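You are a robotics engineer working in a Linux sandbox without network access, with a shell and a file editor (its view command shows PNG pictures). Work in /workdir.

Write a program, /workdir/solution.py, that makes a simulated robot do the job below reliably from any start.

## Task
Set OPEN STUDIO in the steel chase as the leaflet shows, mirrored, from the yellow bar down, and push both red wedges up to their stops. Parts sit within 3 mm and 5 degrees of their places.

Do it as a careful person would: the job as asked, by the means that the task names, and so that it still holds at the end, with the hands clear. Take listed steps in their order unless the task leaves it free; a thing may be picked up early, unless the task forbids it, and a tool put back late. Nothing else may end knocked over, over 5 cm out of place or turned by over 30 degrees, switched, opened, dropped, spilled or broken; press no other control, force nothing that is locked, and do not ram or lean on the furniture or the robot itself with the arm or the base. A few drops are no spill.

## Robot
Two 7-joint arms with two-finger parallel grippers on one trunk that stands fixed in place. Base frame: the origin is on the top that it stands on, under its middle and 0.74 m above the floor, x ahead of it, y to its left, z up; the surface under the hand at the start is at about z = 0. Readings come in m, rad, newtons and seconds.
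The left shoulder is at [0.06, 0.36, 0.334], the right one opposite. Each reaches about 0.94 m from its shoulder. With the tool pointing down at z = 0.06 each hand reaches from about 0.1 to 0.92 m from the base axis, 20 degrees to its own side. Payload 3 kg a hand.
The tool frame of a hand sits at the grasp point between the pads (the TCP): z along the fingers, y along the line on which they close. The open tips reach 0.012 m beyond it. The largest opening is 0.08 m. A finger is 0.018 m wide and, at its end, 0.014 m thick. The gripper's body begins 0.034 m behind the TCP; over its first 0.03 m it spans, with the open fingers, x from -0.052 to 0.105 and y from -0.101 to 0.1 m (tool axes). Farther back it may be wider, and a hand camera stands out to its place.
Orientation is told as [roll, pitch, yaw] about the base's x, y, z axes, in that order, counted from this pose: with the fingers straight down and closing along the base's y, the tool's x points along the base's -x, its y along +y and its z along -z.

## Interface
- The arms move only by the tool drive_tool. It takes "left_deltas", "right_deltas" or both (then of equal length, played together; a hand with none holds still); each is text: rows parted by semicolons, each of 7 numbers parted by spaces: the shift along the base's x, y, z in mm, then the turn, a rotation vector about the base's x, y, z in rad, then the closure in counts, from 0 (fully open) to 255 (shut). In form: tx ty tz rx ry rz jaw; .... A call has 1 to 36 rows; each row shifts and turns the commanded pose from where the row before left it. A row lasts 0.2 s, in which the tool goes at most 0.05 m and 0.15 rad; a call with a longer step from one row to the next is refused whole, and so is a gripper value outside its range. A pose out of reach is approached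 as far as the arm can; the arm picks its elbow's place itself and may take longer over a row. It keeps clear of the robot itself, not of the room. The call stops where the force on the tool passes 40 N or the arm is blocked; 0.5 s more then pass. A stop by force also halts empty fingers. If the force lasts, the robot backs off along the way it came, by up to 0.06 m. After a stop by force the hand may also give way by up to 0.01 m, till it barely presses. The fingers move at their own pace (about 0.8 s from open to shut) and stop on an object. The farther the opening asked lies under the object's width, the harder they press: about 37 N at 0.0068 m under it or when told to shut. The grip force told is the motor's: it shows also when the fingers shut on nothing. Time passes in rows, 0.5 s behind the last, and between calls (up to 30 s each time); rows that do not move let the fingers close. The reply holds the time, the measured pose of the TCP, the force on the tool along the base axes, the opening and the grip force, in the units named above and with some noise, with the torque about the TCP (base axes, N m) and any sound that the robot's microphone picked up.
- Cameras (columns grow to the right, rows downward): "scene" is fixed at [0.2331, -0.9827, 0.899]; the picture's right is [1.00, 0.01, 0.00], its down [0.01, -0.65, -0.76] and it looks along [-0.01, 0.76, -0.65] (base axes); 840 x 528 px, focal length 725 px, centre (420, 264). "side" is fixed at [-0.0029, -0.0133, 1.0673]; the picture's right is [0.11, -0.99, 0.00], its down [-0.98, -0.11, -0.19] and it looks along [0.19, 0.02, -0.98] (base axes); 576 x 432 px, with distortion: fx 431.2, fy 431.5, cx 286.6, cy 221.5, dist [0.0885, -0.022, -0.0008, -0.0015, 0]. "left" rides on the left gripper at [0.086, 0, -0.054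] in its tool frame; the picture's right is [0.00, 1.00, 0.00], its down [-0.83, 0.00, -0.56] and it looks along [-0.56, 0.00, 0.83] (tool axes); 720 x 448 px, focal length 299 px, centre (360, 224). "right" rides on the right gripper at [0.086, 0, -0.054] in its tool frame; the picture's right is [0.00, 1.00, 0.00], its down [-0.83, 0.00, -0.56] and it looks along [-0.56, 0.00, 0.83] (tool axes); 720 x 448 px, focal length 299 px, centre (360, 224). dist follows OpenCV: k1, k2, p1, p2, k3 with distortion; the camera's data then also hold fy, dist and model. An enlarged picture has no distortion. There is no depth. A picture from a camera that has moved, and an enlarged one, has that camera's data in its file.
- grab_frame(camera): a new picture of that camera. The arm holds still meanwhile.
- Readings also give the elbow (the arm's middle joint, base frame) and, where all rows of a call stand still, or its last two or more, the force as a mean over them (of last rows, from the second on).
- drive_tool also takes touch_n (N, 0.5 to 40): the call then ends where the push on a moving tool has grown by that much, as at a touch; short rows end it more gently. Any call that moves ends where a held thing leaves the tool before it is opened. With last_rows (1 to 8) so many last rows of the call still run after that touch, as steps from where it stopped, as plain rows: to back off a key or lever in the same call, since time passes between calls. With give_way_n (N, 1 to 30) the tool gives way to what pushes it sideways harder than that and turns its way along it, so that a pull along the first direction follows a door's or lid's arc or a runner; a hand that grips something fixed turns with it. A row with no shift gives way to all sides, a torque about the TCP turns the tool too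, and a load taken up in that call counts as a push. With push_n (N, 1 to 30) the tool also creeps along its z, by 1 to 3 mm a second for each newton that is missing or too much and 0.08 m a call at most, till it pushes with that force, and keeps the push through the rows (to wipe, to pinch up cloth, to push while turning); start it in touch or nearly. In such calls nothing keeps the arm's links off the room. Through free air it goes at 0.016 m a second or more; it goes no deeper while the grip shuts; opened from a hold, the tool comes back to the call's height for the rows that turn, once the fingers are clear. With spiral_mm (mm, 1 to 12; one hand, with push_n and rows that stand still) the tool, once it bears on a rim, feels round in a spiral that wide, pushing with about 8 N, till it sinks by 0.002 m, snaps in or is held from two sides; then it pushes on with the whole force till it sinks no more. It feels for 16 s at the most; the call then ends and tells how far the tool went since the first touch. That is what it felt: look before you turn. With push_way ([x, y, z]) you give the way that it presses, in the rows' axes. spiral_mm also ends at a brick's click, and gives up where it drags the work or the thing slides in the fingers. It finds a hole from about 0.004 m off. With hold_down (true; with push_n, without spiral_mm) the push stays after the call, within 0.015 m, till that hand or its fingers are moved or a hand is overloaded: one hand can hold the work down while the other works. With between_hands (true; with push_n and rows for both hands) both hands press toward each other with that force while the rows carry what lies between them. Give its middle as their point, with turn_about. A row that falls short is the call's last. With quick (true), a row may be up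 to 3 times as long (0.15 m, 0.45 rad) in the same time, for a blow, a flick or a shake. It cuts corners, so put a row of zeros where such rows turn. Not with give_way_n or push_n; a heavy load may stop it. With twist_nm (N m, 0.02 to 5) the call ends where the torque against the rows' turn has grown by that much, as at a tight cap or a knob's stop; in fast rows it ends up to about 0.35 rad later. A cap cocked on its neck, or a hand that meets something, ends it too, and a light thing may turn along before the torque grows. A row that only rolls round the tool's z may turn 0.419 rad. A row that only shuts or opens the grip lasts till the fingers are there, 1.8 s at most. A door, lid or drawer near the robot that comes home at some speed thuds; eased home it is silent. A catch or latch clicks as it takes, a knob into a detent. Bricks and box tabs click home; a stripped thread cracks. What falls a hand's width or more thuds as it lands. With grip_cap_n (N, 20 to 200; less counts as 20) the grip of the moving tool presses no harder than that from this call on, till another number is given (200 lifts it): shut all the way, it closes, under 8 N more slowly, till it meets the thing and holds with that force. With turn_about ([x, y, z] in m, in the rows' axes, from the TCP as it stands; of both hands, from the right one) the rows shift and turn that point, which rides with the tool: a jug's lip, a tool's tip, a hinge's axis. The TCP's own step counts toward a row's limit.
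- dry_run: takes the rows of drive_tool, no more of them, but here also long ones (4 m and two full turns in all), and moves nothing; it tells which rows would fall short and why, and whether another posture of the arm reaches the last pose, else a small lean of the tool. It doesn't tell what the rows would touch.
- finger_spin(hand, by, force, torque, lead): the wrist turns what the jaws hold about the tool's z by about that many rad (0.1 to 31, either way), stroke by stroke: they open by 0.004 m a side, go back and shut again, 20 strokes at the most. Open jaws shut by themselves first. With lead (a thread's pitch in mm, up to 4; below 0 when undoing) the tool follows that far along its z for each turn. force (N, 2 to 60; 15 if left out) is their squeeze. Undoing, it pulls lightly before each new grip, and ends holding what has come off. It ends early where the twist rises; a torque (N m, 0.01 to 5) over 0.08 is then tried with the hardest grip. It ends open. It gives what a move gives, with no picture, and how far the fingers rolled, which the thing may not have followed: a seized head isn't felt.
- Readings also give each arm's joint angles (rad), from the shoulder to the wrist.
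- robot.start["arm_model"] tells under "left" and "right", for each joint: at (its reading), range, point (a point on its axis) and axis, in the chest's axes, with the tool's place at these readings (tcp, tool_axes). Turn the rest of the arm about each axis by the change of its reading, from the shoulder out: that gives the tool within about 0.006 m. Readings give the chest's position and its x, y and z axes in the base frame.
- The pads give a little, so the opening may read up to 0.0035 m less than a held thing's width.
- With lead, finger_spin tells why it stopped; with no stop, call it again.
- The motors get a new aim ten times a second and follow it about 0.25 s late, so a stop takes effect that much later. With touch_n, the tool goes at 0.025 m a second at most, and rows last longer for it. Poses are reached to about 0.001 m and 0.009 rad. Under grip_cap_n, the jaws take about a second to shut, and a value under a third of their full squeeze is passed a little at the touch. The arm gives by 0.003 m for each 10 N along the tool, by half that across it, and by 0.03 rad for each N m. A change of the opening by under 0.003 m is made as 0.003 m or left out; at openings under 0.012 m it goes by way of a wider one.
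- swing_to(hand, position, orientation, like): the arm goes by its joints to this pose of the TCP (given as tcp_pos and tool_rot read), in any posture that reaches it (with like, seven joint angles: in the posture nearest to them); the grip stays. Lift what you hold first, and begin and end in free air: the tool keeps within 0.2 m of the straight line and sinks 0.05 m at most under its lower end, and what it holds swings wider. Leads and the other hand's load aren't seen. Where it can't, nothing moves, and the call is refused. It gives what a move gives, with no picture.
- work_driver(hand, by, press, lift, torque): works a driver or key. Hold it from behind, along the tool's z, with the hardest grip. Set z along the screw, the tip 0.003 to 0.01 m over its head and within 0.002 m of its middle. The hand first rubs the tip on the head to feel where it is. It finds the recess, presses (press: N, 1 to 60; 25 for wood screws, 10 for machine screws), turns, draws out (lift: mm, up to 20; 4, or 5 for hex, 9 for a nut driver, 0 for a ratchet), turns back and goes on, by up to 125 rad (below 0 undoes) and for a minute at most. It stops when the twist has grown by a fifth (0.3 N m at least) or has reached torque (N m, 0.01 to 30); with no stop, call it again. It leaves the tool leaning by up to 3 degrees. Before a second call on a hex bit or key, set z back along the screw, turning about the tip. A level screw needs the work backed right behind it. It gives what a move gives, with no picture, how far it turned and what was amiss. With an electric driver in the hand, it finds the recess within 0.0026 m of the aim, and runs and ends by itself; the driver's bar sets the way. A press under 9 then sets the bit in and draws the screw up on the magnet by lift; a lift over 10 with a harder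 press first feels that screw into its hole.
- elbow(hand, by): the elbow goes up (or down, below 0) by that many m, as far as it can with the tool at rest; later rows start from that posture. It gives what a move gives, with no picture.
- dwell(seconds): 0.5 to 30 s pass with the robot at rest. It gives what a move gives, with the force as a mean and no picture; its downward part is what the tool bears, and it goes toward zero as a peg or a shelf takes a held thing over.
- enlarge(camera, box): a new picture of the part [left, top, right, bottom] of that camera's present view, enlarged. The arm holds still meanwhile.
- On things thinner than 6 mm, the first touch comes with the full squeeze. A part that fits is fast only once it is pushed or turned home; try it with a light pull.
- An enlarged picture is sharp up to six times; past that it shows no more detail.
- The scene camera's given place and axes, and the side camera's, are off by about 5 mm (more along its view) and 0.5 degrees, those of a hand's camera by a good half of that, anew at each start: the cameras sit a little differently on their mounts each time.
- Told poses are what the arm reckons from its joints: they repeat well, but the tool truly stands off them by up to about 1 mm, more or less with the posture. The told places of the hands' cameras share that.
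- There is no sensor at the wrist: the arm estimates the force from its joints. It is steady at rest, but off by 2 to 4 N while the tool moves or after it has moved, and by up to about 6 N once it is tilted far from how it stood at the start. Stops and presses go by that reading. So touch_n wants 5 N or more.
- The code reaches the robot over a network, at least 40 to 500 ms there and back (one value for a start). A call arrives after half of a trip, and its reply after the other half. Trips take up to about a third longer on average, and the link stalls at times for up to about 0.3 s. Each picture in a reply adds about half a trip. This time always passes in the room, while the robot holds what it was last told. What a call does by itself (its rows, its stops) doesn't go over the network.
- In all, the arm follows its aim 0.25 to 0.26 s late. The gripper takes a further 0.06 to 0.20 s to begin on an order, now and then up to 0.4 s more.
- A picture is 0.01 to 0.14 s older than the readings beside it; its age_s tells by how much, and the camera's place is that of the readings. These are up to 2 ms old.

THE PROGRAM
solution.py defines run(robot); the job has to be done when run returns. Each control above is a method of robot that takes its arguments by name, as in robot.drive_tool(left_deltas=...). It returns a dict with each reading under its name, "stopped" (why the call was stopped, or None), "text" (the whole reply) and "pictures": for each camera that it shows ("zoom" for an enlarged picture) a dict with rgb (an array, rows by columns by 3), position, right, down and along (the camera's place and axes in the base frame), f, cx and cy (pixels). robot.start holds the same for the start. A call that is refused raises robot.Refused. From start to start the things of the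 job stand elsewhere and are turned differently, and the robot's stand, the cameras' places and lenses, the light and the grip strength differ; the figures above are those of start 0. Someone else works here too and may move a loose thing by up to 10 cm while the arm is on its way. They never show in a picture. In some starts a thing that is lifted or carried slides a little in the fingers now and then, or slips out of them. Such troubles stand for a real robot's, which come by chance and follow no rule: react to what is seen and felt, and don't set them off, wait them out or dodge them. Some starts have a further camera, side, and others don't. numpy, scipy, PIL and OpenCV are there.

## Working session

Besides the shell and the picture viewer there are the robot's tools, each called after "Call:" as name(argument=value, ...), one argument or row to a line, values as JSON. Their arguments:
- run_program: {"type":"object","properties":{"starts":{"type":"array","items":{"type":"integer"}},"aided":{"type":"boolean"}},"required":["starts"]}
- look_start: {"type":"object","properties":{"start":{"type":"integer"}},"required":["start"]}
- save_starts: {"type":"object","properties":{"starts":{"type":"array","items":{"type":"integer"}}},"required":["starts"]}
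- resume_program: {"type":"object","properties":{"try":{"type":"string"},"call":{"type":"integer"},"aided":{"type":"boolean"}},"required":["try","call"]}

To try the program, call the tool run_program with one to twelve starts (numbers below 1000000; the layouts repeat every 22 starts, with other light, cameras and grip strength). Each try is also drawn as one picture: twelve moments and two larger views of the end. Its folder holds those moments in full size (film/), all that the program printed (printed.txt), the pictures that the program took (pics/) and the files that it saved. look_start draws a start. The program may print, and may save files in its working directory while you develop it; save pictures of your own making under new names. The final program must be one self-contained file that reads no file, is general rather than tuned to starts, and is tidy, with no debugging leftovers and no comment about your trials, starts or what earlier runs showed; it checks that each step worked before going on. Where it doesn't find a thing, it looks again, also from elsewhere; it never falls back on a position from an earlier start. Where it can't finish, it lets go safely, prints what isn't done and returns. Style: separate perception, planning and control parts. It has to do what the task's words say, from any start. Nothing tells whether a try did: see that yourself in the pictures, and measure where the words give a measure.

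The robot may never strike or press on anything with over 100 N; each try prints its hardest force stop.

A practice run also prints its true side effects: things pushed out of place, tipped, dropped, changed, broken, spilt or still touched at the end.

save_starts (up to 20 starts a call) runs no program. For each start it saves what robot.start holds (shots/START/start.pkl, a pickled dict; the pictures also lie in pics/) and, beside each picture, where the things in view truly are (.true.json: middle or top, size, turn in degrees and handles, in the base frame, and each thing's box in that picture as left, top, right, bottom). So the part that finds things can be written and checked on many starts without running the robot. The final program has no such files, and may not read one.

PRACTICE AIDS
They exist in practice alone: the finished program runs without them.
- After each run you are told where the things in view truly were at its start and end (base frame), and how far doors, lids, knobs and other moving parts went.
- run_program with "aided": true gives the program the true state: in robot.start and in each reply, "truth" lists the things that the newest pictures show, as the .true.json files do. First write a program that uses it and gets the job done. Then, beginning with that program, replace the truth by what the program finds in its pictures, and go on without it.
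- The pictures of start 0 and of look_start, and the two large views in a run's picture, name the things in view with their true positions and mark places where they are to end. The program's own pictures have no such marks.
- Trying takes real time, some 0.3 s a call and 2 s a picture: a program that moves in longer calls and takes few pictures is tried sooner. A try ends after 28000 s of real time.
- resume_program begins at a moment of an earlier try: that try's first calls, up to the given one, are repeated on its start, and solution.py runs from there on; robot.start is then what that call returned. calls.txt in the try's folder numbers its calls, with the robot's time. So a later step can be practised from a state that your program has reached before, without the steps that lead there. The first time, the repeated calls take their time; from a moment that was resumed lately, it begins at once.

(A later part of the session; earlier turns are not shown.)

```bash
cd /workdir && cat src/c3_parts.py src/c4_bench.py
```

```text
TABLE_WARMTH, TABLE_REACH = 0.39, 0.57


def silhouette(view, things, margin=0):
    """The pixels of a view that some things cover."""
    mask = np.zeros(view.shades.shape[:2], np.uint8)
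    for thing in things:
        for solid in thing.kind.solids:
            corners = apply(thing.pose, solid.corners)
            depths = (corners - view.eye) @ view.frame[:3, 2]
            if depths.min() < 10 * MM:
                pairs = np.array(list(itertools.product(corners, repeat=2)))
                corners = np.linspace(pairs[:, 0], pairs[:, 1], 40).reshape(-1, 3)
                corners = corners[(corners - view.eye) @ view.frame[:3, 2] > 10 * MM]
            if len(corners):
                cv2.fillConvexPoly(mask, cv2.convexHull(np.int32(np.round(view.project(corners)))), 1)
    return cv2.dilate(mask, np.ones((2 * margin + 1,) * 2, np.uint8)) > 0


def ramp(*terms):
    return np.clip(np.minimum.reduce(terms), -1, 1).astype(np.float32)


def colour_evidence(view, bench):
    """For each colour of the parts, how much each pixel speaks for it (1) or against it (-1)."""
    colours, camera = tints(view.shades), view.camera
    ground = view.at_height(np.dstack(np.indices(colours.shape[:2])[::-1]), 0)
    on_bench = ((ground[..., 0] > BENCH_LOW[0]) & (ground[..., 0] < BENCH_HIGH[0]) & (abs(ground[..., 1] - bench.slab.middle[1]) < TABLE_REACH)
                & (unit(view.eye - ground)[..., 2] > math.cos(66 * DEG)))
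    masked = ~on_bench | silhouette(view, view.screens, 6) | silhouette(view, bench.leaflets, 2)
    on_slab, bare_table = silhouette(view, [bench.slab]), ~masked & ~silhouette(view, [bench.slab], 3)
    bare_slab = on_slab & ~masked & ~silhouette(view, [bench.chase], 3) & (greyness(view) > 0)
    if bare_slab.mean() > 0.05 or camera.grey is None:
        camera.grey = np.median(colours[bare_slab], 0)
    if bare_table.mean() > 0.25 and bare_slab.mean() > 0.05 or camera.table is None:
        camera.table = np.median(colours[bare_table], 0) - camera.grey
    light, warm, green = cv2.split(colours - camera.grey)
    warm, green = warm * TABLE_WARMTH / camera.table[1], green * TABLE_WARMTH / camera.table[1]

    def over_table(layer):
        """A layer, less what the bare table shows nearby."""
        stride = round(min(30, 6.5 * MM * view.focal / view.eye[2]))
        filled = np.where(bare_table, layer, np.median(layer[bare_table]) if bare_table.any() else 0)
        return layer - cv2.resize(ndimage.median_filter(filled[::stride, ::stride], 11), layer.shape[::-1])

    paleness = (over_table(cv2.GaussianBlur(green - 0.06 * warm, (0, 0), 1.5))
                + 0.05 * np.clip(over_table(light), 0, 0.3) - 0.012) / 0.008
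    pale = np.where(on_slab, np.minimum((warm - 0.2) / 0.07, (green - 0.02) / 0.015), paleness)
    evidence = dict(boxwood=ramp((warm - 0.58) / 0.08, (green - 0.035) / 0.025, (0.2 - green) / 0.03),
                    red=ramp((-0.1 - green) / 0.04, (warm - 0.3) / 0.1),
                    brown=ramp((warm - 0.45) / 0.1, (0.03 - green) / 0.02, (green + 0.1) / 0.03, (-0.45 - light) / 0.15),
                    pale=ramp(pale, (0.64 - warm) / 0.06, (warm - 0.15) / 0.07))
    stroke = np.ones((round(9 * MM * view.focal / view.eye[2]) | 1,) * 2, np.uint8)
    among_wood = cv2.morphologyEx(evidence["boxwood"], cv2.MORPH_CLOSE, stroke)
    evidence["sort"] = np.maximum.reduce([evidence["boxwood"], ramp(among_wood, (-0.4 - light) / 0.15),
                                          ramp((-0.9 - light) / 0.25, (warm - 0.05) / 0.1, (green + 0.12) / 0.03),
                                          ramp((-0.75 - light) / 0.15, (warm - 0.45) / 0.1, (green + 0.1) / 0.03)])
    return {name: layer * ~masked for name, layer in evidence.items()}


class Terrain:
    """The heights of the table and of some things on it; parts count as a little smaller than they are."""

    def __init__(self, things, parts=()):
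        self.heights = np.maximum(self.relief(things, 1), self.relief(parts, 3))

    @staticmethod
    def relief(things, shrinkage):
        heights = np.zeros(np.int32(np.subtract(BENCH_HIGH, BENCH_LOW) / MM)[::-1], np.float32)
        solids = [apply(thing.pose, solid.corners) for thing in things for solid in thing.kind.solids]
        for corners in sorted(solids, key=lambda corners: corners[:, 2].max()):
            outline = cv2.convexHull(np.int32(np.round((corners[:, :2] - BENCH_LOW) / MM)))
            cv2.fillConvexPoly(heights, outline, float(corners[:, 2].max()))
        return cv2.erode(heights, np.ones((2 * shrinkage + 1,) * 2, np.uint8))

    def under(self, points):
        cells = np.float32((points[..., :2] - BENCH_LOW) / MM)
        return cv2.remap(self.heights, cells, None, cv2.INTER_NEAREST, borderMode=cv2.BORDER_REPLICATE)

    def lower(self, kind, poses):
        """A stack of poses, each let down until the part touches the terrain."""
        points = carried(poses, kind.frame_points)
        return shifted(poses, (self.under(points) - points[..., 2]).max(1)[:, None] * Z)

    def uneven(self, kind, poses):
        """For a stack of poses: whether there is a step in the ground under the part."""
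        return np.ptp(self.under(carried(poses, kind.frame_points * 1.1)), axis=1) > MM


def lean(poses):
    """The angle by which parts stand off their nearest face."""
    return np.arccos(np.minimum(1, abs(poses[..., 2, :3]).max(-1)))


def levelled(frame):
    """A pose turned onto its nearest face."""
    axis = np.argmax(abs(frame[2, :3]))
    return pose(frame[:3, 3], turn_between(frame[:3, axis] * np.sign(frame[2, axis]), Z) @ frame[:3, :3])


def long_turns(kind):
    """The different poses of a kind that leave its long axis in line."""
    distinct = []
    for quarter, end in itertools.product(range(4), (0, math.pi)):
        turned = turn(np.eye(3)[np.argmax(kind.size)], quarter * math.pi / 2) @ turn(Z, end)
        if not any(np.allclose(turned, known @ symmetry) for known in distinct for symmetry in kind.symmetries):
            distinct.append(turned)
    return distinct


ROLLS = [rot(Y, quarter * math.pi / 2) for quarter in range(4)]
FACES = ROLLS + [rot(X, math.pi / 2), rot(X, -math.pi / 2)]


def legibility(kind, areas, shades):
    """For each pose: how well the dark places on each face of a sort match its inked places (-1 to 1)."""
    def within_faces(values):
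        means = (areas * values) @ kind.skin_faces / (areas @ kind.skin_faces + 1e-12)
        return values - means @ kind.skin_faces.T

    ink, dark = within_faces(np.float32(kind.skin_inked)), within_faces(-shades)
    return (areas * ink * dark).sum(1) / np.sqrt((areas * ink ** 2).sum(1) * (areas * (dark ** 2 + 0.01)).sum(1) + 1e-18)


@dataclass
class Reading:
    """A guess at a part: the area of its colour, the shares of its edges and skin that show, its legibility."""
    thing: Thing
    area: float
    edges: float
    fill: float
    legibility: float

    @property
    def merit(self):
        return 0.4 * math.log(max(self.area / MM ** 2, 1)) + self.edges + self.legibility

    @property
    def beyond_doubt(self):
        """Whether this is a broad sort whose letter shows plainly."""
        return self.edges > 0.7 and self.legibility > 0.65 and self.thing.pose[2, 2] > 0.7 and self.thing.kind is not SORTS["I"]


def likeliest(readings):
    return max(readings, key=lambda reading: reading.merit, default=None)


def aligned(kind, frame, wanted):
    """Of the poses that a part's symmetries allow, the one that is turned most like a wanted pose."""
    return max((frame @ symmetry for symmetry in kind.symmetries), key=lambda option: (option[:3, :3] * wanted[:3, :3]).sum())


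def alike(first, second):
    """Whether two guesses name the same kind, lying the same way."""
    return first.kind is second.kind and apart(aligned(first.kind, first.pose, second.pose), second.pose)[1] < 25 * DEG


class Search:
    """Finds parts in some views by matching their shapes to the colours there."""

    def __init__(self, views, bench, kinds, sought=None):
        self.views, self.chase, self.kinds, self.random = views, bench.chase, kinds, np.random.default_rng(0)
        for view in views:
            view.evidence = view.evidence or colour_evidence(view, bench)
        self.evidence = [copy.deepcopy(view.evidence) for view in views]
        self.reds = [np.ascontiguousarray(view.shades[..., 0]) for view in views]
        self.known = []
        self.terrain = Terrain([bench.slab, bench.chase], [part for part in bench.parts if part is not sought and bench.in_chase(part)])
        for part in bench.parts:
            if part is not sought:
                self.explain(part)

    def explain(self, thing):
        """From now on, the pixels that a thing covers speak for no other."""
        self.known.append(thing)
        for view, evidence in zip(self.views, self.evidence):
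            mask = silhouette(view, [thing], 1)
            for layer in evidence.values():
                layer[mask] = np.minimum(layer[mask], -0.1)

    def votes(self, kind, poses, stride=1):
        """For each view that shows them: the poses' areas of skin, and the evidence and the shades on these."""
        skin = np.float32([*kind.skin[::stride].T, np.ones(len(kind.skin[::stride]))])
        for view, evidence, reds in zip(self.views, self.evidence, self.reds):
            if view.shows(poses[0, :3, 3], -kind.size.max() / 2 * view.focal / view.eye[2]):
                local = np.float32(inverse(view.frame) @ poses)[:, :3]
                points = local @ skin
                pixels = np.float32(np.dstack([points[:, axis] / points[:, 2] * view.focal + view.centre[axis] for axis in (0, 1)]))
                facing = np.einsum("nij,ni->nj", local[..., :3], -unit(local[..., 3])) @ np.float32(kind.skin_normals[::stride].T)
                votes = cv2.remap(evidence["sort" if kind.glyph else kind.colour], pixels, None, cv2.INTER_LINEAR)
                areas = np.maximum(facing, 0) * np.float32(kind.skin_areas[::stride] * stride) * (votes != 0)
                yield areas, votes, sample(reds, pixels) if stride == 1 else None

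    def cover(self, kind, poses, lettered=False):
        """For each pose: the area that the part would show in the views, weighed by the evidence there."""
        total = 0
        for areas, votes, shades in self.votes(kind, poses, 1 if lettered else 3):
            total += (areas * votes).sum(1)
            if lettered and kind.glyph:
                total += areas.sum(1) * legibility(kind, areas, shades)
        return total * (1 - 0.1 * lean(poses))

    def screens(self, thing):
        return [self.chase, *[part for part in self.known if math.dist(part.middle, thing.middle) < 0.12]]

    def evolve(self, kind, poses, rounds, brood, lettered=False):
        """Improve a stack of poses by random trials, each line on its own."""
        best = self.cover(kind, poses, lettered)
        for size in rounds:
            count = len(poses) * brood
            steps = self.random.normal(size=(count, 5)) * (self.random.random((count, 5)) < 0.6) * size * MM
            trials = np.repeat(poses, brood, 0)
            trials[:, :2, 3] += steps[:, :2]
            spins = steps[:, 2:] / (kind.size.max() / 2) * (1.5, 1.5, 1)
            trials[:, :3, :3] = Rotation.from_rotvec(spins).as_matrix() @ trials[:, :3, :3]
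            trials = self.terrain.lower(kind, trials)
            tried = self.cover(kind, trials, lettered).reshape(-1, brood)
            better = tried.max(1) > best
            poses[better] = trials[np.arange(len(poses)) * brood + tried.argmax(1)][better]
            best = np.maximum(best, tried.max(1))
        order = np.argsort(-best)
        return poses[order], best[order]

    def rough_poses(self, kind, seed):
        """The best poses of a shape that lies over a seed point, and their scores."""
        count = 1500
        faces = [face for face in FACES if abs(face[2]) @ kind.size < 60 * MM]
        spins = Rotation.from_rotvec(self.random.uniform(0, 2 * math.pi, (count, 1)) * Z).as_matrix()
        rotations = spins @ np.array(faces)[self.random.integers(len(faces), size=count)]
        offsets = self.random.uniform(-0.5, 0.5, (count, 3)) * (kind.size - 0.5 * np.median(kind.size))
        positions = np.append(seed, 0) + np.einsum("nij,nj->ni", rotations, offsets) + self.random.normal(size=(count, 3)) * 2 * MM
        poses = self.terrain.lower(kind, stacked(positions, rotations))
        poses = poses[np.argsort(-self.cover(kind, poses))[:16]]
        poses, _ = self.evolve(kind, poses, (5, 4, 3, 3), 20)
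        return self.evolve(kind, poses[:6], (3, 2, 1.5, 1, 0.7), 30)

    def reading(self, thing):
        """How well a part matches the views."""
        total, filled, legible = 1e-9, 0, 0
        for areas, votes, shades in self.votes(thing.kind, thing.pose[None]):
            total, filled = total + areas.sum(), filled + (areas * votes).sum()
            legible += areas.sum() * legibility(thing.kind, areas, shades)[0] if thing.kind.glyph else 0
        return Reading(thing, self.cover(thing.kind, thing.pose[None])[0],
                       agreement(self.views, thing, self.screens(thing)) or 0, filled / total, legible / total)

    def polished(self, kind, rough):
        """A part fitted to its edges: lying level if that matches well, else at any slant."""
        level = Thing(kind, self.terrain.lower(kind, levelled(rough)[None])[0])
        fit(self.views, {level: LEVEL}, (3, 2.5, 2, 1.5, 1, 0.7), self.screens(level))
        readings = [self.reading(level)]
        if readings[0].edges < 0.6 or self.terrain.uneven(kind, level.pose[None])[0]:
            slanted = Thing(kind, rough.copy())
            fit(self.views, {slanted: spread((3, 3, 1.5), 8)}, (3, 2.5, 2, 1.5, 1, 0.7), self.screens(slanted))
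            readings.append(self.reading(slanted))
        return max(readings, key=lambda reading: reading.merit + 0.06 * (reading.thing is level))

    def readings(self, kinds, roughs):
        """What may lie at some rough poses: each of some kinds, on each long face and either way round."""
        trials = []
        for kind in kinds:
            poses = np.array([rough @ turned for rough in roughs for turned in long_turns(kind)])
            poses, scores = self.evolve(kind, self.terrain.lower(kind, poses), (1.5, 1), 8, True)
            trials += [(score, kind, found) for found, score in zip(poses, scores)]
        trials.sort(key=lambda trial: -trial[0])
        return [self.polished(kind, self.evolve(kind, found[None], (2, 1.5, 1, 0.7), 30, True)[0][0])
                for _, kind, found in trials[:8]]

    def rival_readings(self, thing):
        """Readings that start from a good one: as another kind, another way up or a little aside."""
        if thing.kind.size.max() > 0.1:
            return [self.polished(thing.kind, thing.pose @ pose(along * MM * X)) for along in (-14, -9, -4, 4, 9, 14)]
        asides = (0, -8, 8) if thing.kind is SORTS["I"] else (0,)
        kinds = [kind for kind in self.kinds if kind.colour == thing.kind.colour] if thing.kind.glyph else [thing.kind]
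        return self.readings(kinds, [thing.pose @ pose(aside * MM * X) for aside in asides])

    def identify(self, colour, seed):
        """The readings of the part of some colour that lies over a seed point."""
        groups = [[kind for kind in family if kind in self.kinds] for family in FAMILIES if family[0].colour == colour]
        roughs = [(*self.rough_poses(group[0], seed), group) for group in groups if group]
        most = max(scores[0] for _, scores, _ in roughs)
        readings = [reading for poses, scores, group in roughs if scores[0] > max(0.75 * most, 200 * MM ** 2)
                    for reading in self.readings(group, poses[:1])]
        best = likeliest(readings)
        return readings + self.rival_readings(best.thing) if best and not best.beyond_doubt else readings

    def seeds(self, colour):
        """Places where a colour shows that no known part explains, strongest first."""
        plan = Plan(BENCH_LOW, BENCH_HIGH, 2 * MM)
        tried = np.zeros((len(plan.ys), len(plan.xs)), np.uint8)
        for _ in range(40):
            layers = [np.maximum(evidence[colour], 0) for evidence in self.evidence]
            peaks = cv2.GaussianBlur(np.float32(plan.mean(self.views, layers, 0.02)), (0, 0), 3) * (1 - tried)
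            if peaks.max() < 0.22:
                return
            cv2.circle(tried, np.unravel_index(peaks.argmax(), peaks.shape)[::-1], 8, 1, -1)
            yield plan.place(peaks.argmax())

    def discover(self):
        """The parts in the views that aren't known yet: first the plain cases, then the doubtful ones."""
        for least_edges, least_fill in ((0.62, 0.3), (0.5, 0.2)):
            for colour in dict.fromkeys(kind.colour for kind in ALL_KINDS if kind in self.kinds):
                for seed in self.seeds(colour):
                    readings = self.identify(colour, seed)
                    best = likeliest(readings)
                    if best and best.edges > least_edges and best.fill > least_fill:
                        rival = likeliest([reading for reading in readings if not alike(reading.thing, best.thing)])
                        unclear = best.thing.pose[2, 2] < 0.7 or bool(rival and best.merit - rival.merit < 0.12)
                        best.thing.doubts = self.kinds if best.thing.kind.glyph and unclear else ()
                        self.explain(best.thing)
                        yield best.thing


FAMILIES = [[WEDGE], [SORTS[letter] for letter in "SOPENTUDHL"], [SORTS["I"]], [STICK], [SPACER], [REGLET]]
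ALL_KINDS = [kind for family in FAMILIES for kind in family]
STOCK = Counter([slot.kind for slot in forme()] + [SORTS["H"], SORTS["L"]])
# =====================================================================================
# Perception: what is known of the bench, and how new pictures bring it up to date.
# =====================================================================================

CLOSE_REACHES = (3, 2, 1.5, 1, 0.7)


def find_in_hand(view, load):
    """Fit a held part (its pose is in the tool's frame); it may have slid or turned between the pads."""
    views, guesses = [view.within(view.tool)], []
    for x, z, angle in [(0, 0, 0), *itertools.product((0, -5, 5), (0, -4, 4, 8), (0, -12, 12))]:
        guess = Thing(load.kind, pose([x * MM, 0, z * MM], rot(Y, angle * DEG)) @ load.pose)
        fit(views, {guess: spread((3, 0.7, 3), (1, 8, 1)) if guesses else spread((1.5, 0.7, 0.7), (1, 2, 1))}, CLOSE_REACHES)
        guesses.append(((agreement(views, guess) or 0) - 0.1 * bool(guesses), guess))
        if guesses[0][0] > 0.74:
            break
    share, guess = max(guesses, key=lambda guess: guess[0])
    return guess if share > 0.45 else None


class Bench:
    """The slab, the chase, the leaflet and the parts."""

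    def __init__(self, chase, views):
        self.chase, self.slab = chase, find_slab(views, chase)
        self.leaflets = [leaflet for leaflet in [find_leaflet(views, self.slab)] if leaflet]
        self.parts = []

    def things(self, without=None):
        return [Thing(TABLE), Thing(ROBOT_FEET), Thing(MAST), self.slab, self.chase, *self.leaflets,
                *[part for part in self.parts if part is not without]]

    def obstacles(self, without=None):
        return Obstacles(self.things(without))

    def missing(self):
        """The kinds of the parts that aren't accounted for."""
        return tuple(STOCK - Counter(part.kind for part in self.parts if not part.doubts))

    def twins(self):
        """The loose parts of the kinds of which there seem to be too many."""
        surplus = Counter(part.kind for part in self.parts) - STOCK
        return [part for part in self.parts if part.kind in surplus and not self.in_chase(part)]

    def doubtful(self):
        """The parts that want a closer look."""
        return [part for part in self.parts if part.doubts] or [twin for twin in self.twins() if not twin.inspected]

    def in_chase(self, part):
        return (abs(apply(inverse(self.chase.pose), part.middle)[:2]) < (CHASE_WIDTH / 2 + 0.02, CHASE_LENGTH / 2 + 0.02)).all()

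    def home(self, part, slot):
        return aligned(part.kind, self.chase.pose @ slot.home, part.pose)

    def offset(self, part, slot):
        """The shift and turn of a part from its home in a slot, in the chase's axes."""
        return difference(slot.home, aligned(part.kind, inverse(self.chase.pose) @ part.pose, slot.home))

    def seated(self, slot):
        """The part that lies flat in a slot, or on its way from the entry to it."""
        run = np.minimum(slot.path[0][:3, 3] - slot.home[:3, 3], 0)
        for part in self.parts:
            if part.kind is slot.kind:
                offset = self.offset(part, slot)
                shift = offset[:3] - np.clip(offset[:3], run, 0)
                if (abs(shift) < np.array([7, 12, 3]) * MM).all() and (abs(offset[3:]) < np.array([6, 6, 14]) * DEG).all():
                    return part
        return None

    def move_chase(self, frame):
        for part in filter(self.in_chase, self.parts):
            part.pose = frame @ inverse(self.chase.pose) @ part.pose
        self.chase.pose = frame

    def follow_chase(self, views, screens=()):
        """Fit the chase, which lies loose, to some close views; False if it isn't about where it was.

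        The letters in it, but for the newest, count as a part of it: they show far better than its dark bars.
        """
        sorts = [Thing(part.kind, inverse(self.chase.pose) @ part.pose) for part in filter(self.in_chase, self.parts)][:-1]
        shape, screens, guesses = chase_shape(sorts), [*screens, *self.parts], []
        for reaches, handicap in ((CLOSE_REACHES[2:], 0), ((4, *CLOSE_REACHES), 0.06)):
            guess = Thing(shape, pose([*self.chase.middle[:2], CHASE_FLOOR], rot(Z, heading(self.chase.pose[:, 0]))))
            fit(views, {guess: spread((reaches[0], reaches[0], 0.7), (0.1, 0.1, reaches[0]))}, reaches, screens)
            guesses.append(((agreement(views, guess, screens) or 0) - handicap, guess))
        share, guess = max(guesses, key=lambda guess: guess[0])
        if share > 0.42:
            self.move_chase(guess.pose)
        return share > 0.42

    def seek_chase(self, views):
        """Find the chase afresh in some wide views, in case it was shoved or has been lost track of."""
        handicaps = {self.chase: 0, **{twin: 0.05 for twin in map(spot_chase, views) if twin and apart(twin.pose, self.chase.pose)[0] > 3 * MM}}
        self.move_chase(max(handicaps, key=lambda chase: (agreement(views, chase, self.parts) or 0) - handicaps[chase]).pose)
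        self.follow_chase(views)

    def follow(self, views, part, screens=(), elsewhere=()):
        """Fit a part that lies as it did, or at one of some other poses; False if it doesn't show there."""
        screens = [self.chase, *screens, *[near for near in self.parts if near is not part and math.dist(near.middle, part.middle) < 0.13]]
        views = [view for view in views if view.commands(part.middle)]
        guesses = [Thing(part.kind, frame) for frame in (part.pose, *[far for far in elsewhere if apart(far, part.pose)[0] > 2.5 * MM])]
        for guess in guesses:
            fit(views, {guess: spread((1.5, 1.5, 0.2), (0.1, 0.1, 3))}, CLOSE_REACHES[1:], screens)
        shares = [agreement(views, guess, screens) for guess in guesses]
        if None in shares:
            return True
        if max(shares) > 0.4:
            part.pose = guesses[np.argmax(shares)].pose
        return max(shares) > 0.4

    def refit(self, views, part, kinds=()):
        """Read a part anew about where it was; None if it is gone.

        It may also be of any of some other kinds, and then the missing kinds are the likelier ones.
        """
        search = Search(views, self, kinds or [part.kind], part)
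        same = search.polished(part.kind, part.pose)
        lacking = [kind for kind in self.missing() if kind in kinds and kind.colour == part.kind.colour]
        rivals = search.rival_readings(same.thing) if kinds or not same.beyond_doubt else []
        rivals += search.identify(part.kind.colour, part.middle[:2]) if kinds or same.edges < 0.65 else []
        rivals += [reading for kind in lacking for reading in search.readings([kind], [same.thing.pose])]
        best = max([same, *[rival for rival in rivals if rival.edges > same.edges - 0.08]],
                   key=lambda reading: reading.merit + 0.1 * (reading.thing.kind in lacking) + 0.05 * (reading is same))
        if best.edges < (0.5 if best.fill > 0.15 else 0.75):
            self.parts.remove(part)
            return None
        part.kind, part.pose = best.thing.kind, aligned(best.thing.kind, best.thing.pose, part.pose)
        part.clarity = best.edges + best.legibility
        return best

    def revise(self, views):
        """Check all that some wide views show well, and seek the missing parts in them."""
        if showing := [view for view in views if view.commands(self.chase.middle)]:
            self.seek_chase(showing)
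        unseen = [part for part in self.parts if not self.follow(views, part)]
        unseen = [part for part in unseen if not self.refit([view for view in views if view.commands(part.middle)], part)]
        if self.missing():
            self.parts += Search(views, self, self.missing()).discover()
        self.parts += [part for part in unseen if part.kind in self.missing() and self.follow(views, part)]
```

```bash
cd /workdir && cat src/d_kinematics.py src/e_body.py src/f_grasps.py
```

```text
# =====================================================================================
# Planning: the arms.  The left arm is the mirror image of the right one.
# =====================================================================================

SHOULDER = np.array([0.06, -0.36, 0.334])
MIRROR = np.diag([1.0, -1.0, 1.0, 1.0])
UPPER_ARM, FOREARM, ELBOW_OFFSET, WRIST_OFFSET, WRIST_TO_TCP = 0.316, 0.384, 0.0825, 0.088, 0.207
JOINT_LOW = np.array([-2.862, -1.728, -2.862, 0.105, -2.862, -0.576, -3.648])
JOINT_HIGH = np.array([2.862, 1.728, 2.862, 3.037, 2.862, 3.124, 2.077])


def spins(axis, angles):
    """A stack of poses turned about one of the three axes."""
    first, second = (axis + 1) % 3, (axis + 2) % 3
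    frames = np.tile(np.eye(4), (len(angles), 1, 1))
    frames[:, first, first] = frames[:, second, second] = np.cos(angles)
    frames[:, second, first] = np.sin(angles)
    frames[:, first, second] = -np.sin(angles)
    return frames


def link_frames(side, joints):
    """For postures (n x 7): the frames of the seven links and of the tool (8 x n x 4 x 4)."""
    q = np.atleast_2d(joints).T
    frames = [pose(SHOULDER) @ spins(2, q[0])]
    frames.append(frames[-1] @ spins(1, q[1]))
    frames.append(frames[-1] @ pose(UPPER_ARM * Z) @ spins(2, q[2]))
    frames.append(frames[-1] @ pose(ELBOW_OFFSET * X) @ spins(1, q[3]))
    frames.append(frames[-1] @ pose(FOREARM * Z - ELBOW_OFFSET * X) @ spins(2, q[4]))
    frames.append(frames[-1] @ spins(1, q[5]))
    frames.append(frames[-1] @ pose(-WRIST_OFFSET * X) @ spins(2, q[6]))
    frames.append(frames[-1] @ pose(WRIST_TO_TCP * Z))
    frames = np.array(frames)
    return MIRROR @ frames @ MIRROR if side == "left" else frames


def postures(side, tool, steps=120):
    """All postures within the joints' ranges that reach a pose, over steps of the last joint."""
    tool = MIRROR @ tool @ MIRROR if side == "left" else tool
    q7 = np.tile(np.linspace(JOINT_LOW[6], JOINT_HIGH[6], steps), 2)
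    link6 = (tool @ pose(-WRIST_TO_TCP * Z)) @ spins(2, -q7) @ pose(WRIST_OFFSET * X)
    reach = np.einsum("nij,ni->nj", link6[:, :3, :3], link6[:, :3, 3] - SHOULDER)
    upper, fore = math.hypot(UPPER_ARM, ELBOW_OFFSET), math.hypot(FOREARM, ELBOW_OFFSET)
    with np.errstate(invalid="ignore"):
        bend = np.arccos(((reach ** 2).sum(1) - upper ** 2 - fore ** 2) / (2 * upper * fore))
        q4 = bend + math.atan2(ELBOW_OFFSET, UPPER_ARM) + math.atan2(ELBOW_OFFSET, FOREARM)
        along = FOREARM + UPPER_ARM * np.cos(q4) + ELBOW_OFFSET * np.sin(q4)
        spread = np.arccos(along / np.hypot(reach[:, 0], reach[:, 2]))
    q6 = np.arctan2(-reach[:, 0], reach[:, 2]) + np.repeat([1, -1], steps) * spread
    q6 = (q6 + 2) % (2 * math.pi) - 2
    across = np.cos(q6) * reach[:, 0] + np.sin(q6) * reach[:, 2]
    q5 = np.arctan2(reach[:, 1], -across)
    link3 = link6 @ spins(1, -q6) @ spins(2, -q5) @ spins(1, -q4)
    found = []
    for sign in (1, -1):
        q1 = np.arctan2(sign * link3[:, 1, 2], sign * link3[:, 0, 2])
        q2 = sign * np.arccos(np.clip(link3[:, 2, 2], -1, 1))
        q3 = np.arctan2(sign * link3[:, 2, 1], -sign * link3[:, 2, 0])
        found.append(np.column_stack([q1, q2, q3, q4, q5, q6, q7]))
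    found = np.vstack(found)
    return found[((found > JOINT_LOW) & (found < JOINT_HIGH)).all(1)]


def lattice(x0, x1, y0, y1, z0, z1, pitch):
    """Points on the surface of a box, all given in millimetres."""
    spans = [np.linspace(a, b, 1 + math.ceil(abs(b - a) / pitch)) for a, b in ((x0, x1), (y0, y1), (z0, z1))]
    points = np.stack(np.meshgrid(*spans), -1).reshape(-1, 3)
    return points[((points == (x0, y0, z0)) | (points == (x1, y1, z1))).any(1)] * MM


def beads(start, end, radius):
    """A capsule, given in millimetres, as a string of balls (x, y, z, radius)."""
    count = 2 + int(math.dist(start, end) / 35)
    return np.column_stack([np.linspace(start, end, count), np.full(count, radius)]) * MM


def gap(first, second):
    """The least distance between two stacks of sets of balls."""
    distances = np.linalg.norm(first[..., :, None, :3] - second[..., None, :, :3], axis=-1)
    return (distances - first[..., :, None, 3] - second[..., None, :, 3]).min((-1, -2))


# The hand in the tool's frame: the shut fingers, and the body with its camera.
WIDE_OPEN, FINGER_TIP, FINGER_THICKNESS = 80 * MM, 12 * MM, 14.5 * MM
FINGER = np.vstack([lattice(-9, 9, 0, 14.5, -7, 12, 6.5), lattice(-10, 10, 2, 20, -16, -12, 7),
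                    lattice(-10.5, 10.5, 2, 27, -34, -22, 9)])
FINGERS, FINGER_SIDES = np.vstack([FINGER, FINGER * (1, -1, 1)]), np.repeat([Y, -Y], len(FINGER), 0)
PALM = np.vstack([lattice(-20, 20, -101, 101, -90, -34, 14), lattice(-31, 31, -55, 55, -100, -46, 16),
                  lattice(-52, -27, -16, 16, -84, -46, 13), lattice(72, 96, -22, 22, -74, -46, 12),
                  lattice(90, 106, -22, 22, -84, -62, 12), lattice(30, 90, -12, 12, -100, -78, 15)])
DOWN = np.diag([-1.0, 1.0, -1.0])

# Each arm as balls, by the number of the frame that they ride on.
STEM_LINKS = [(0, beads((0, 0, -300), (0, 0, -60), 60)), (1, beads((0, 0, 0), (0, 0, 240), 58))]
UPPER_LINKS = [*STEM_LINKS, (0, beads((0, -70, 0), (0, 70, 0), 60))]
MIDDLE_LINKS = [(3, beads((0, -55, 0), (0, 55, 0), 58)), (4, beads((0, 0, -300), (0, 0, -200), 58))]
WRIST_LINKS = [(4, beads((0, 75, -170), (0, 85, -20), 35)), (5, beads((0, -35, 0), (0, 70, 0), 50)),
               (7, beads((0, 0, -250), (0, 0, -125), 46)), (7, beads((0, -45, -130), (0, 45, -130), 32))]
HAND_LINKS = [(7, np.vstack([beads((0, -75, -75), (0, 75, -75), 28), beads((0, -82, -52), (0, 82, -52), 22),
                             beads((-35, 0, -65), (-35, 0, -65), 24), beads((45, 0, -85), (90, 0, -66), 24),
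                             beads((0, -42, -20), (0, 42, -20), 15), beads((0, -36, 0), (0, 36, 0), 12)]))]
STAND = np.vstack([beads((-20, y, 20), (55, y, 20), 78) for y in (-360, 360)])


def posed_balls(frames, links):
    """The balls of some links for a stack of postures (n x balls x 4)."""
    return np.hstack([np.dstack([carried(frames[number], balls[:, :3]), np.tile(balls[:, 3], (frames.shape[1], 1))])
                      for number, balls in links])


class Obstacles:
    """Things that a hand or its load could touch, and how much room they leave (3 cm at the most)."""
    HORIZON = 30 * MM

    def __init__(self, things):
        self.solids = []
        for thing in things:
            for solid in thing.kind.solids:
                corners, normals = apply(thing.pose, solid.corners), solid.normals @ thing.pose[:3, :3].T
                self.solids.append((np.float32(normals), np.float32(solid.offsets + normals @ thing.middle)[:, None],
                                    corners.min(0), corners.max(0)))

    def room(self, points, radii=0.0):
        """For each set in a stack of sets of points (or balls): its least distance."""
        flat, reach = np.ascontiguousarray(points.reshape(-1, 3).T), self.HORIZON + np.max(radii)
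        least = np.full(flat.shape[1], reach, np.float32)
        lowest, highest = flat.min(1, initial=9), flat.max(1, initial=-9)
        for normals, offsets, low, high in self.solids:
            if (low - reach < highest).all() and (high + reach > lowest).all():
                near = np.flatnonzero((flat[2] < high[2] + reach) & (flat[0] > low[0] - reach) & (flat[0] < high[0] + reach)
                                      & (flat[1] > low[1] - reach) & (flat[1] < high[1] + reach))
                least[near] = np.minimum(least[near], (normals @ flat[:, near] - offsets).max(0))
        return (least.reshape(points.shape[:-1]) - radii).min(-1)

    def hand_room(self, tools, openings):
        """For a stack of tool poses: the room round the hand."""
        spans = np.broadcast_to(openings, len(tools))[:, None, None] / 2
        room = self.room(carried(tools, FINGERS + FINGER_SIDES * spans))
        clear = room > -MM
        room[clear] = np.minimum(room[clear], self.room(carried(tools[clear], PALM)) - 1.5 * MM)
        return room

    def part_room(self, kind, poses):
        return self.room(carried(poses, kind.frame_points))


ROBOT_GUARD = Obstacles([Thing(KEEP_CLEAR)])
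SIDES = ("left", "right")
HOME_POSTURE = np.array([0.4, 0.0, 0.0, 2.3, 0.0, 0.85, -0.6])
PARKED = np.array([-0.55, -0.3, 0.0, 2.4, 0.0, 1.04, -0.55])
EFFORT = np.array([0.07, 0.1, 0.07, 0.1, 0.15, 0.1, 0.06])


def other(side):
    return SIDES[side == "left"]


def to_open_air(tool):
    """The shift that takes a tool well above the slab, away from the robot and the leaflet."""
    return (0.36, np.clip(tool[1, 3], -0.3, 0.3), 0.3) - tool[:3, 3]


def strain(joints):
    """How awkward postures are: near the ends of the joints' ranges, or with the arm wrung."""
    margins = np.minimum(joints - JOINT_LOW, JOINT_HIGH - joints)
    return (6 * (np.maximum(0.35 - margins, 0) ** 2).sum(-1) + np.clip(0.3 - joints[..., 5], 0, 0.5)
            + (joints - HOME_POSTURE) ** 2 @ [0.05, 0.1, 0.15, 0, 0.15, 0.1, 0.02])


@dataclass(eq=False)
class Arm:
    """An arm as the planner sees it: its posture, and that of the other arm while this one works."""
    side: str
    joints: np.ndarray
    other_joints: np.ndarray

    def __post_init__(self):
        frames = link_frames(other(self.side), self.other_joints)
        self.others = np.vstack([STAND, posed_balls(frames, STEM_LINKS)[0] + (0, 0, 0, 35 * MM),
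                                 posed_balls(frames, UPPER_LINKS + MIDDLE_LINKS + WRIST_LINKS + HAND_LINKS)[0]])

    def room(self, joints, obstacles):
        """For a stack of postures: the room that the links have beyond what the robot demands."""
        frames = link_frames(self.side, joints)
        upper, middle, wrist, hand = (posed_balls(frames, links) for links in (UPPER_LINKS, MIDDLE_LINKS, WRIST_LINKS, HAND_LINKS))
        links = np.hstack([middle, wrist])
        return np.minimum.reduce([gap(wrist, upper) - 30 * MM, gap(hand, upper) - 20 * MM, gap(links, self.others) - 30 * MM,
                                  gap(hand, self.others) - 10 * MM, obstacles.room(links[..., :3], links[0, :, 3]) - 15 * MM])

    def visit(self, tools, obstacles):
        """The cost of the best posture in which to pass some nearby poses, and that posture at the first."""
        families = [postures(self.side, tool) for tool in tools]
        if not all(map(len, families)):
            return math.inf, None
        chains = np.array([family[(abs(family - families[0][:, None]) @ EFFORT).argmin(1)] for family in families])
        jumps = (abs(chains - chains[0]) @ EFFORT).max(0)
        costs = strain(chains).max(0) + 10 * np.maximum(jumps - 0.12, 0) + abs(chains[0] - self.joints) @ EFFORT
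        order = np.argsort(costs)
        for batch in (order[:12:2], order[12:150:6]):
            if len(batch):
                rooms = self.room(chains[:, batch].reshape(-1, 7), obstacles).reshape(len(tools), -1)
                for index in batch[(rooms > 0).all(0)]:
                    return costs[index], chains[0, index]
        return math.inf, None

    def tools(self, joints):
        return link_frames(self.side, joints)[-1]

    def rooms(self, joints, obstacles, opening, load):
        """For a stack of postures: the room of the links, of the hand and of its load, each as a row."""
        tools = self.tools(joints)
        rooms = [self.room(joints, obstacles) + 12 * MM, obstacles.hand_room(tools, opening), ROBOT_GUARD.hand_room(tools, WIDE_OPEN) + 8 * MM]
        return np.array([*rooms, obstacles.part_room(load.kind, tools @ load.pose)] if load else rooms)

    def passes(self, path, surroundings, least=-math.inf):
        """Whether a swing through a stack of postures stays near the straight way and gets no tighter than at its ends."""
        places, rooms = self.tools(path)[:, :3, 3], self.rooms(path, *surroundings)
        return ((rooms.min(1) >= np.maximum(least, np.minimum(14 * MM, rooms[:, [0, -1]].min(1) - MM))).all()
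                and places[:, 2].min() > places[[0, -1], 2].min() - 0.04
                and np.linalg.norm(places - np.linspace(places[0], places[-1], len(places)), axis=1).max() < 0.18)

    def drawn_out(self, joints, share):
        """The nearest posture with the tool drawn some way towards the open air."""
        tool = self.tools(joints)[0]
        found = postures(self.side, shifted(tool, share * to_open_air(tool)))
        return found[(abs(found - joints) @ EFFORT).argmin()] if len(found) else joints

    def route(self, goal, surroundings):
        """The postures through which the arm can swing to a goal; None if no clear way is found."""
        def clear(*route):
            return all(self.passes(np.linspace(*leg, 30), surroundings, least) for leg in zip(route, route[1:]))

        def halved(first, last, depth):
            if clear(first, last):
                return [last]
            for share in (0.4, 0.9) if depth else ():
                via = self.drawn_out((first + last) / 2, share)
                if (head := halved(first, via, depth - 1)) and (tail := halved(via, last, depth - 1)):
                    return head + tail
            return None

        start, middle = self.joints, (self.joints + goal) / 2
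        least = np.minimum(7 * MM, self.rooms(np.array([start, goal]), *surroundings).min(1) - MM)
        for vias in ([], [(middle, 0.25)], [(middle, 0.7)], [(start, 0.4)], [(goal, 0.4)]):
            route = [*[self.drawn_out(*via) for via in vias], goal]
            if clear(start, *route):
                return route
        for share in (0.3, 0.6, 1):
            first, last = self.drawn_out(start, share), self.drawn_out(goal, share)
            if clear(start, first) and clear(last, goal) and (route := halved(first, last, 3)):
                return [first, *route, goal]
        return None

# =====================================================================================
# Planning: grasps, and where a part can be taken with them.
# =====================================================================================

GRASP = np.dtype([("hold", float, (4, 4)), ("aim", float, (4, 4)), ("width", float), ("cost", float), ("turn", int),
                  ("way", float, 3), ("room", float), ("slack", float)])
PAD = np.array([(x, 0, z) for x in np.linspace(-8, 8, 7) for z in np.linspace(-5.5, 11, 7)]) * MM
PAD_MIDDLE = PAD.mean(0)
PICK_SLACK, RELEASE_SLACK, HOVER, SIDESTEP = 6 * MM, 5 * MM, 65 * MM, 35 * MM


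@functools.cache
def all_grasps(kind):
    """The ways to hold a part: the tool's pose in the part's frame (hold) and the width between the pads."""
    groups = []
    for (block, axis), sign, angle in itertools.product(kind.pinches, (1, -1), np.arange(0, 360, 10) * DEG):
        low, high, closing = block.corners.min(0), block.corners.max(0), sign * np.eye(3)[axis]
        spans = [[(low[i] + high[i]) / 2] if i == axis else np.linspace(low[i] - 3.5 * MM, high[i] + 3.5 * MM, 9) for i in range(3)]
        middles = np.array(list(itertools.product(*spans)))
        along = rot(closing, angle) @ np.eye(3)[axis - 1]
        rotation = np.column_stack([np.cross(closing, along), closing, along])
        group = np.zeros(len(middles), GRASP)
        group["hold"] = group["aim"] = stacked(middles - rotation @ PAD_MIDDLE, rotation)
        pads = carried(group["hold"], PAD)
        overlap = ((pads > low) & (pads < high)).all(2).mean(1)
        group["width"], group["turn"], group["slack"] = high[axis] - low[axis], len(groups), PICK_SLACK
        group["cost"] = 0.2 / np.maximum(overlap, 0.01) + np.linalg.norm(middles, axis=1) / (50 * MM)
        groups.append(group[overlap > 0.17])
    return np.concatenate(groups)


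def tilt(tools):
    """The angle by which the fingers point away from straight down."""
    return np.arccos(np.clip(-tools[..., 2, 2], -1, 1))


def best_of_each_turn(grasps):
    grasps = grasps[np.argsort(grasps["cost"])]
    return grasps[np.sort(np.unique(grasps["turn"], return_index=True)[1])]


def crowding(room, wanted):
    """A cost for having less room than is wanted, which soars when there is next to none."""
    return np.maximum(0, 1 - room / wanted) + np.maximum(0, 3 - room / (0.5 * MM))


def retreat(frames, way):
    """The two waypoints by which a hand or a part leaves a spot: first along a way, then straight up."""
    step = SIDESTEP * way
    return shifted(frames, step), shifted(frames, step + (HOVER - step[..., 2:]) * Z)


def ways_out(obstacles, kind, places, holds, openings):
    """For parts held at some places: the best direction in which to come and go, and the room on that way."""
    tools = places @ holds
    closing, places = tools[:, :3, 1], np.broadcast_to(places, tools.shape)
    best_way, best_room = np.zeros((len(tools), 3)), np.full(len(tools), -1.0)
    for way in (unit(Z - closing[:, 2:] * closing), -tools[:, :3, 2]):
        room, hover = np.where((best_room < 5 * MM) & ((way * best_way).sum(1) < 0.995), 1.0, -1.0), retreat(tools, way)[1]
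        for back in (0, 8 * MM, 20 * MM, SIDESTEP, None):
            clear = room > 0
            stage = hover[clear] if back is None else shifted(tools[clear], back * way[clear])
            rooms = [room[clear], obstacles.hand_room(stage, WIDE_OPEN if back is None else openings[clear]),
                     ROBOT_GUARD.hand_room(stage, WIDE_OPEN) + 3 * MM]
            if back:
                rooms.append(obstacles.part_room(kind, shifted(places[clear], back * way[clear])) + 2 * MM)
            room[clear] = np.minimum.reduce(rooms)
        better = room > best_room
        best_way[better], best_room[better] = way[better], room[better]
    return best_way, best_room


def skewed(grasps, thing, angle):
    """Grasps that come at a part askew; the closing fingers turn it straight."""
    grasps, swing = grasps.copy(), rot(thing.pose[2, :3], angle)
    pads = carried(grasps["hold"], PAD_MIDDLE[None])[:, 0]
    grasps["aim"] = shifted(pose(rotation=swing) @ grasps["hold"], pads - pads @ swing.T)
    grasps["slack"] += 34 * MM * abs(math.sin(angle))
    grasps["cost"] += 4 * abs(angle)
    return grasps[grasps["width"] + grasps["slack"] < WIDE_OPEN]


def pickable(grasps, thing, obstacles):
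    """Those of some grasps with which a part can be picked up where it lies."""
    tools = thing.pose @ grasps["aim"]
    grasps = grasps[(tilt(tools) < 72 * DEG) & (abs(tools[:, 2, 1]) < 0.6)]
    grasps = grasps[obstacles.hand_room(thing.pose @ grasps["aim"], grasps["width"] + grasps["slack"]) > MM]
    grasps = grasps[Obstacles([Thing(thing.kind)]).hand_room(grasps["aim"], grasps["width"] + grasps["slack"]) > MM]
    grasps["way"], grasps["room"] = ways_out(obstacles, thing.kind, thing.pose, grasps["aim"], grasps["width"] + grasps["slack"])
    grasps["cost"] += 1.5 * crowding(grasps["room"], 5 * MM) + 0.3 * tilt(thing.pose @ grasps["aim"]) ** 2
    return grasps[grasps["room"] > MM]


def settable(grasps, places, obstacles, most_tilt):
    """Those of some grasps that leave the fingers room when the part is set down at some places."""
    grasps = grasps[tilt(places[0] @ grasps["hold"]) < most_tilt]
    room = np.full(len(grasps), 1.0)
    for place in places:
        clear = grasps[room > 0]
        room[room > 0] = np.minimum(room[room > 0], obstacles.hand_room(place @ clear["hold"], clear["width"] + RELEASE_SLACK))
    grasps["cost"] += 2 * crowding(room, 3 * MM) + 3 * tilt(places[0] @ grasps["hold"])
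    return grasps[room > 0.5 * MM]


def flips_needed(kind, frame):
    """How many quarter turns part a pose from lying face up."""
    return round(1 - max((levelled(frame) @ symmetry)[2, 2] for symmetry in kind.symmetries))


def steady_faces(kind):
    """The poses in which a part stands firmly."""
    return [pose(rotation=face) for face in FACES if abs(face[2]) @ kind.size < 2.3 * (abs(face[:2]) @ kind.size).min()]


GROUND = Obstacles([Thing(TABLE)])


def restings(kind, grasps, faces):
    """For the best grasps with which a part can be laid on one of some faces: the grasp and the pose.

    The part may be let go leaning a little, or a hair above the ground, to settle on the face by itself.
    """
    options = []
    for face, slant in itertools.product(faces, np.array([0, -7, 7, -14, 14]) * DEG):
        found = grasps[(abs((face @ grasps["hold"])[:, 2, 1]) < 0.3) & (tilt(face @ grasps["hold"]) < 85 * DEG)]
        if len(found):
            spins = Rotation.from_rotvec((face @ found["hold"])[:, :3, 1] * slant).as_matrix()
            places = stacked(np.zeros((len(found), 3)), spins) @ face
            places = shifted(places, -carried(places, kind.corners)[..., 2].min(1)[:, None] * Z)
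            room = GROUND.hand_room(places @ found["hold"], found["width"] + RELEASE_SLACK)
            lift = np.maximum(0, 2 * MM - room)
            found["cost"] += 1.5 * crowding(room, 5 * MM) + 0.3 * tilt(places @ found["hold"]) ** 2 + 3 * abs(slant) + 0.7 * lift / MM
            options += zip(found[lift < 5 * MM], shifted(places, lift[:, None] * Z)[lift < 5 * MM])
    options.sort(key=lambda option: -option[0]["cost"])
    return sorted({grasp["turn"]: (grasp, place) for grasp, place in options}.values(), key=lambda option: option[0]["cost"])
```

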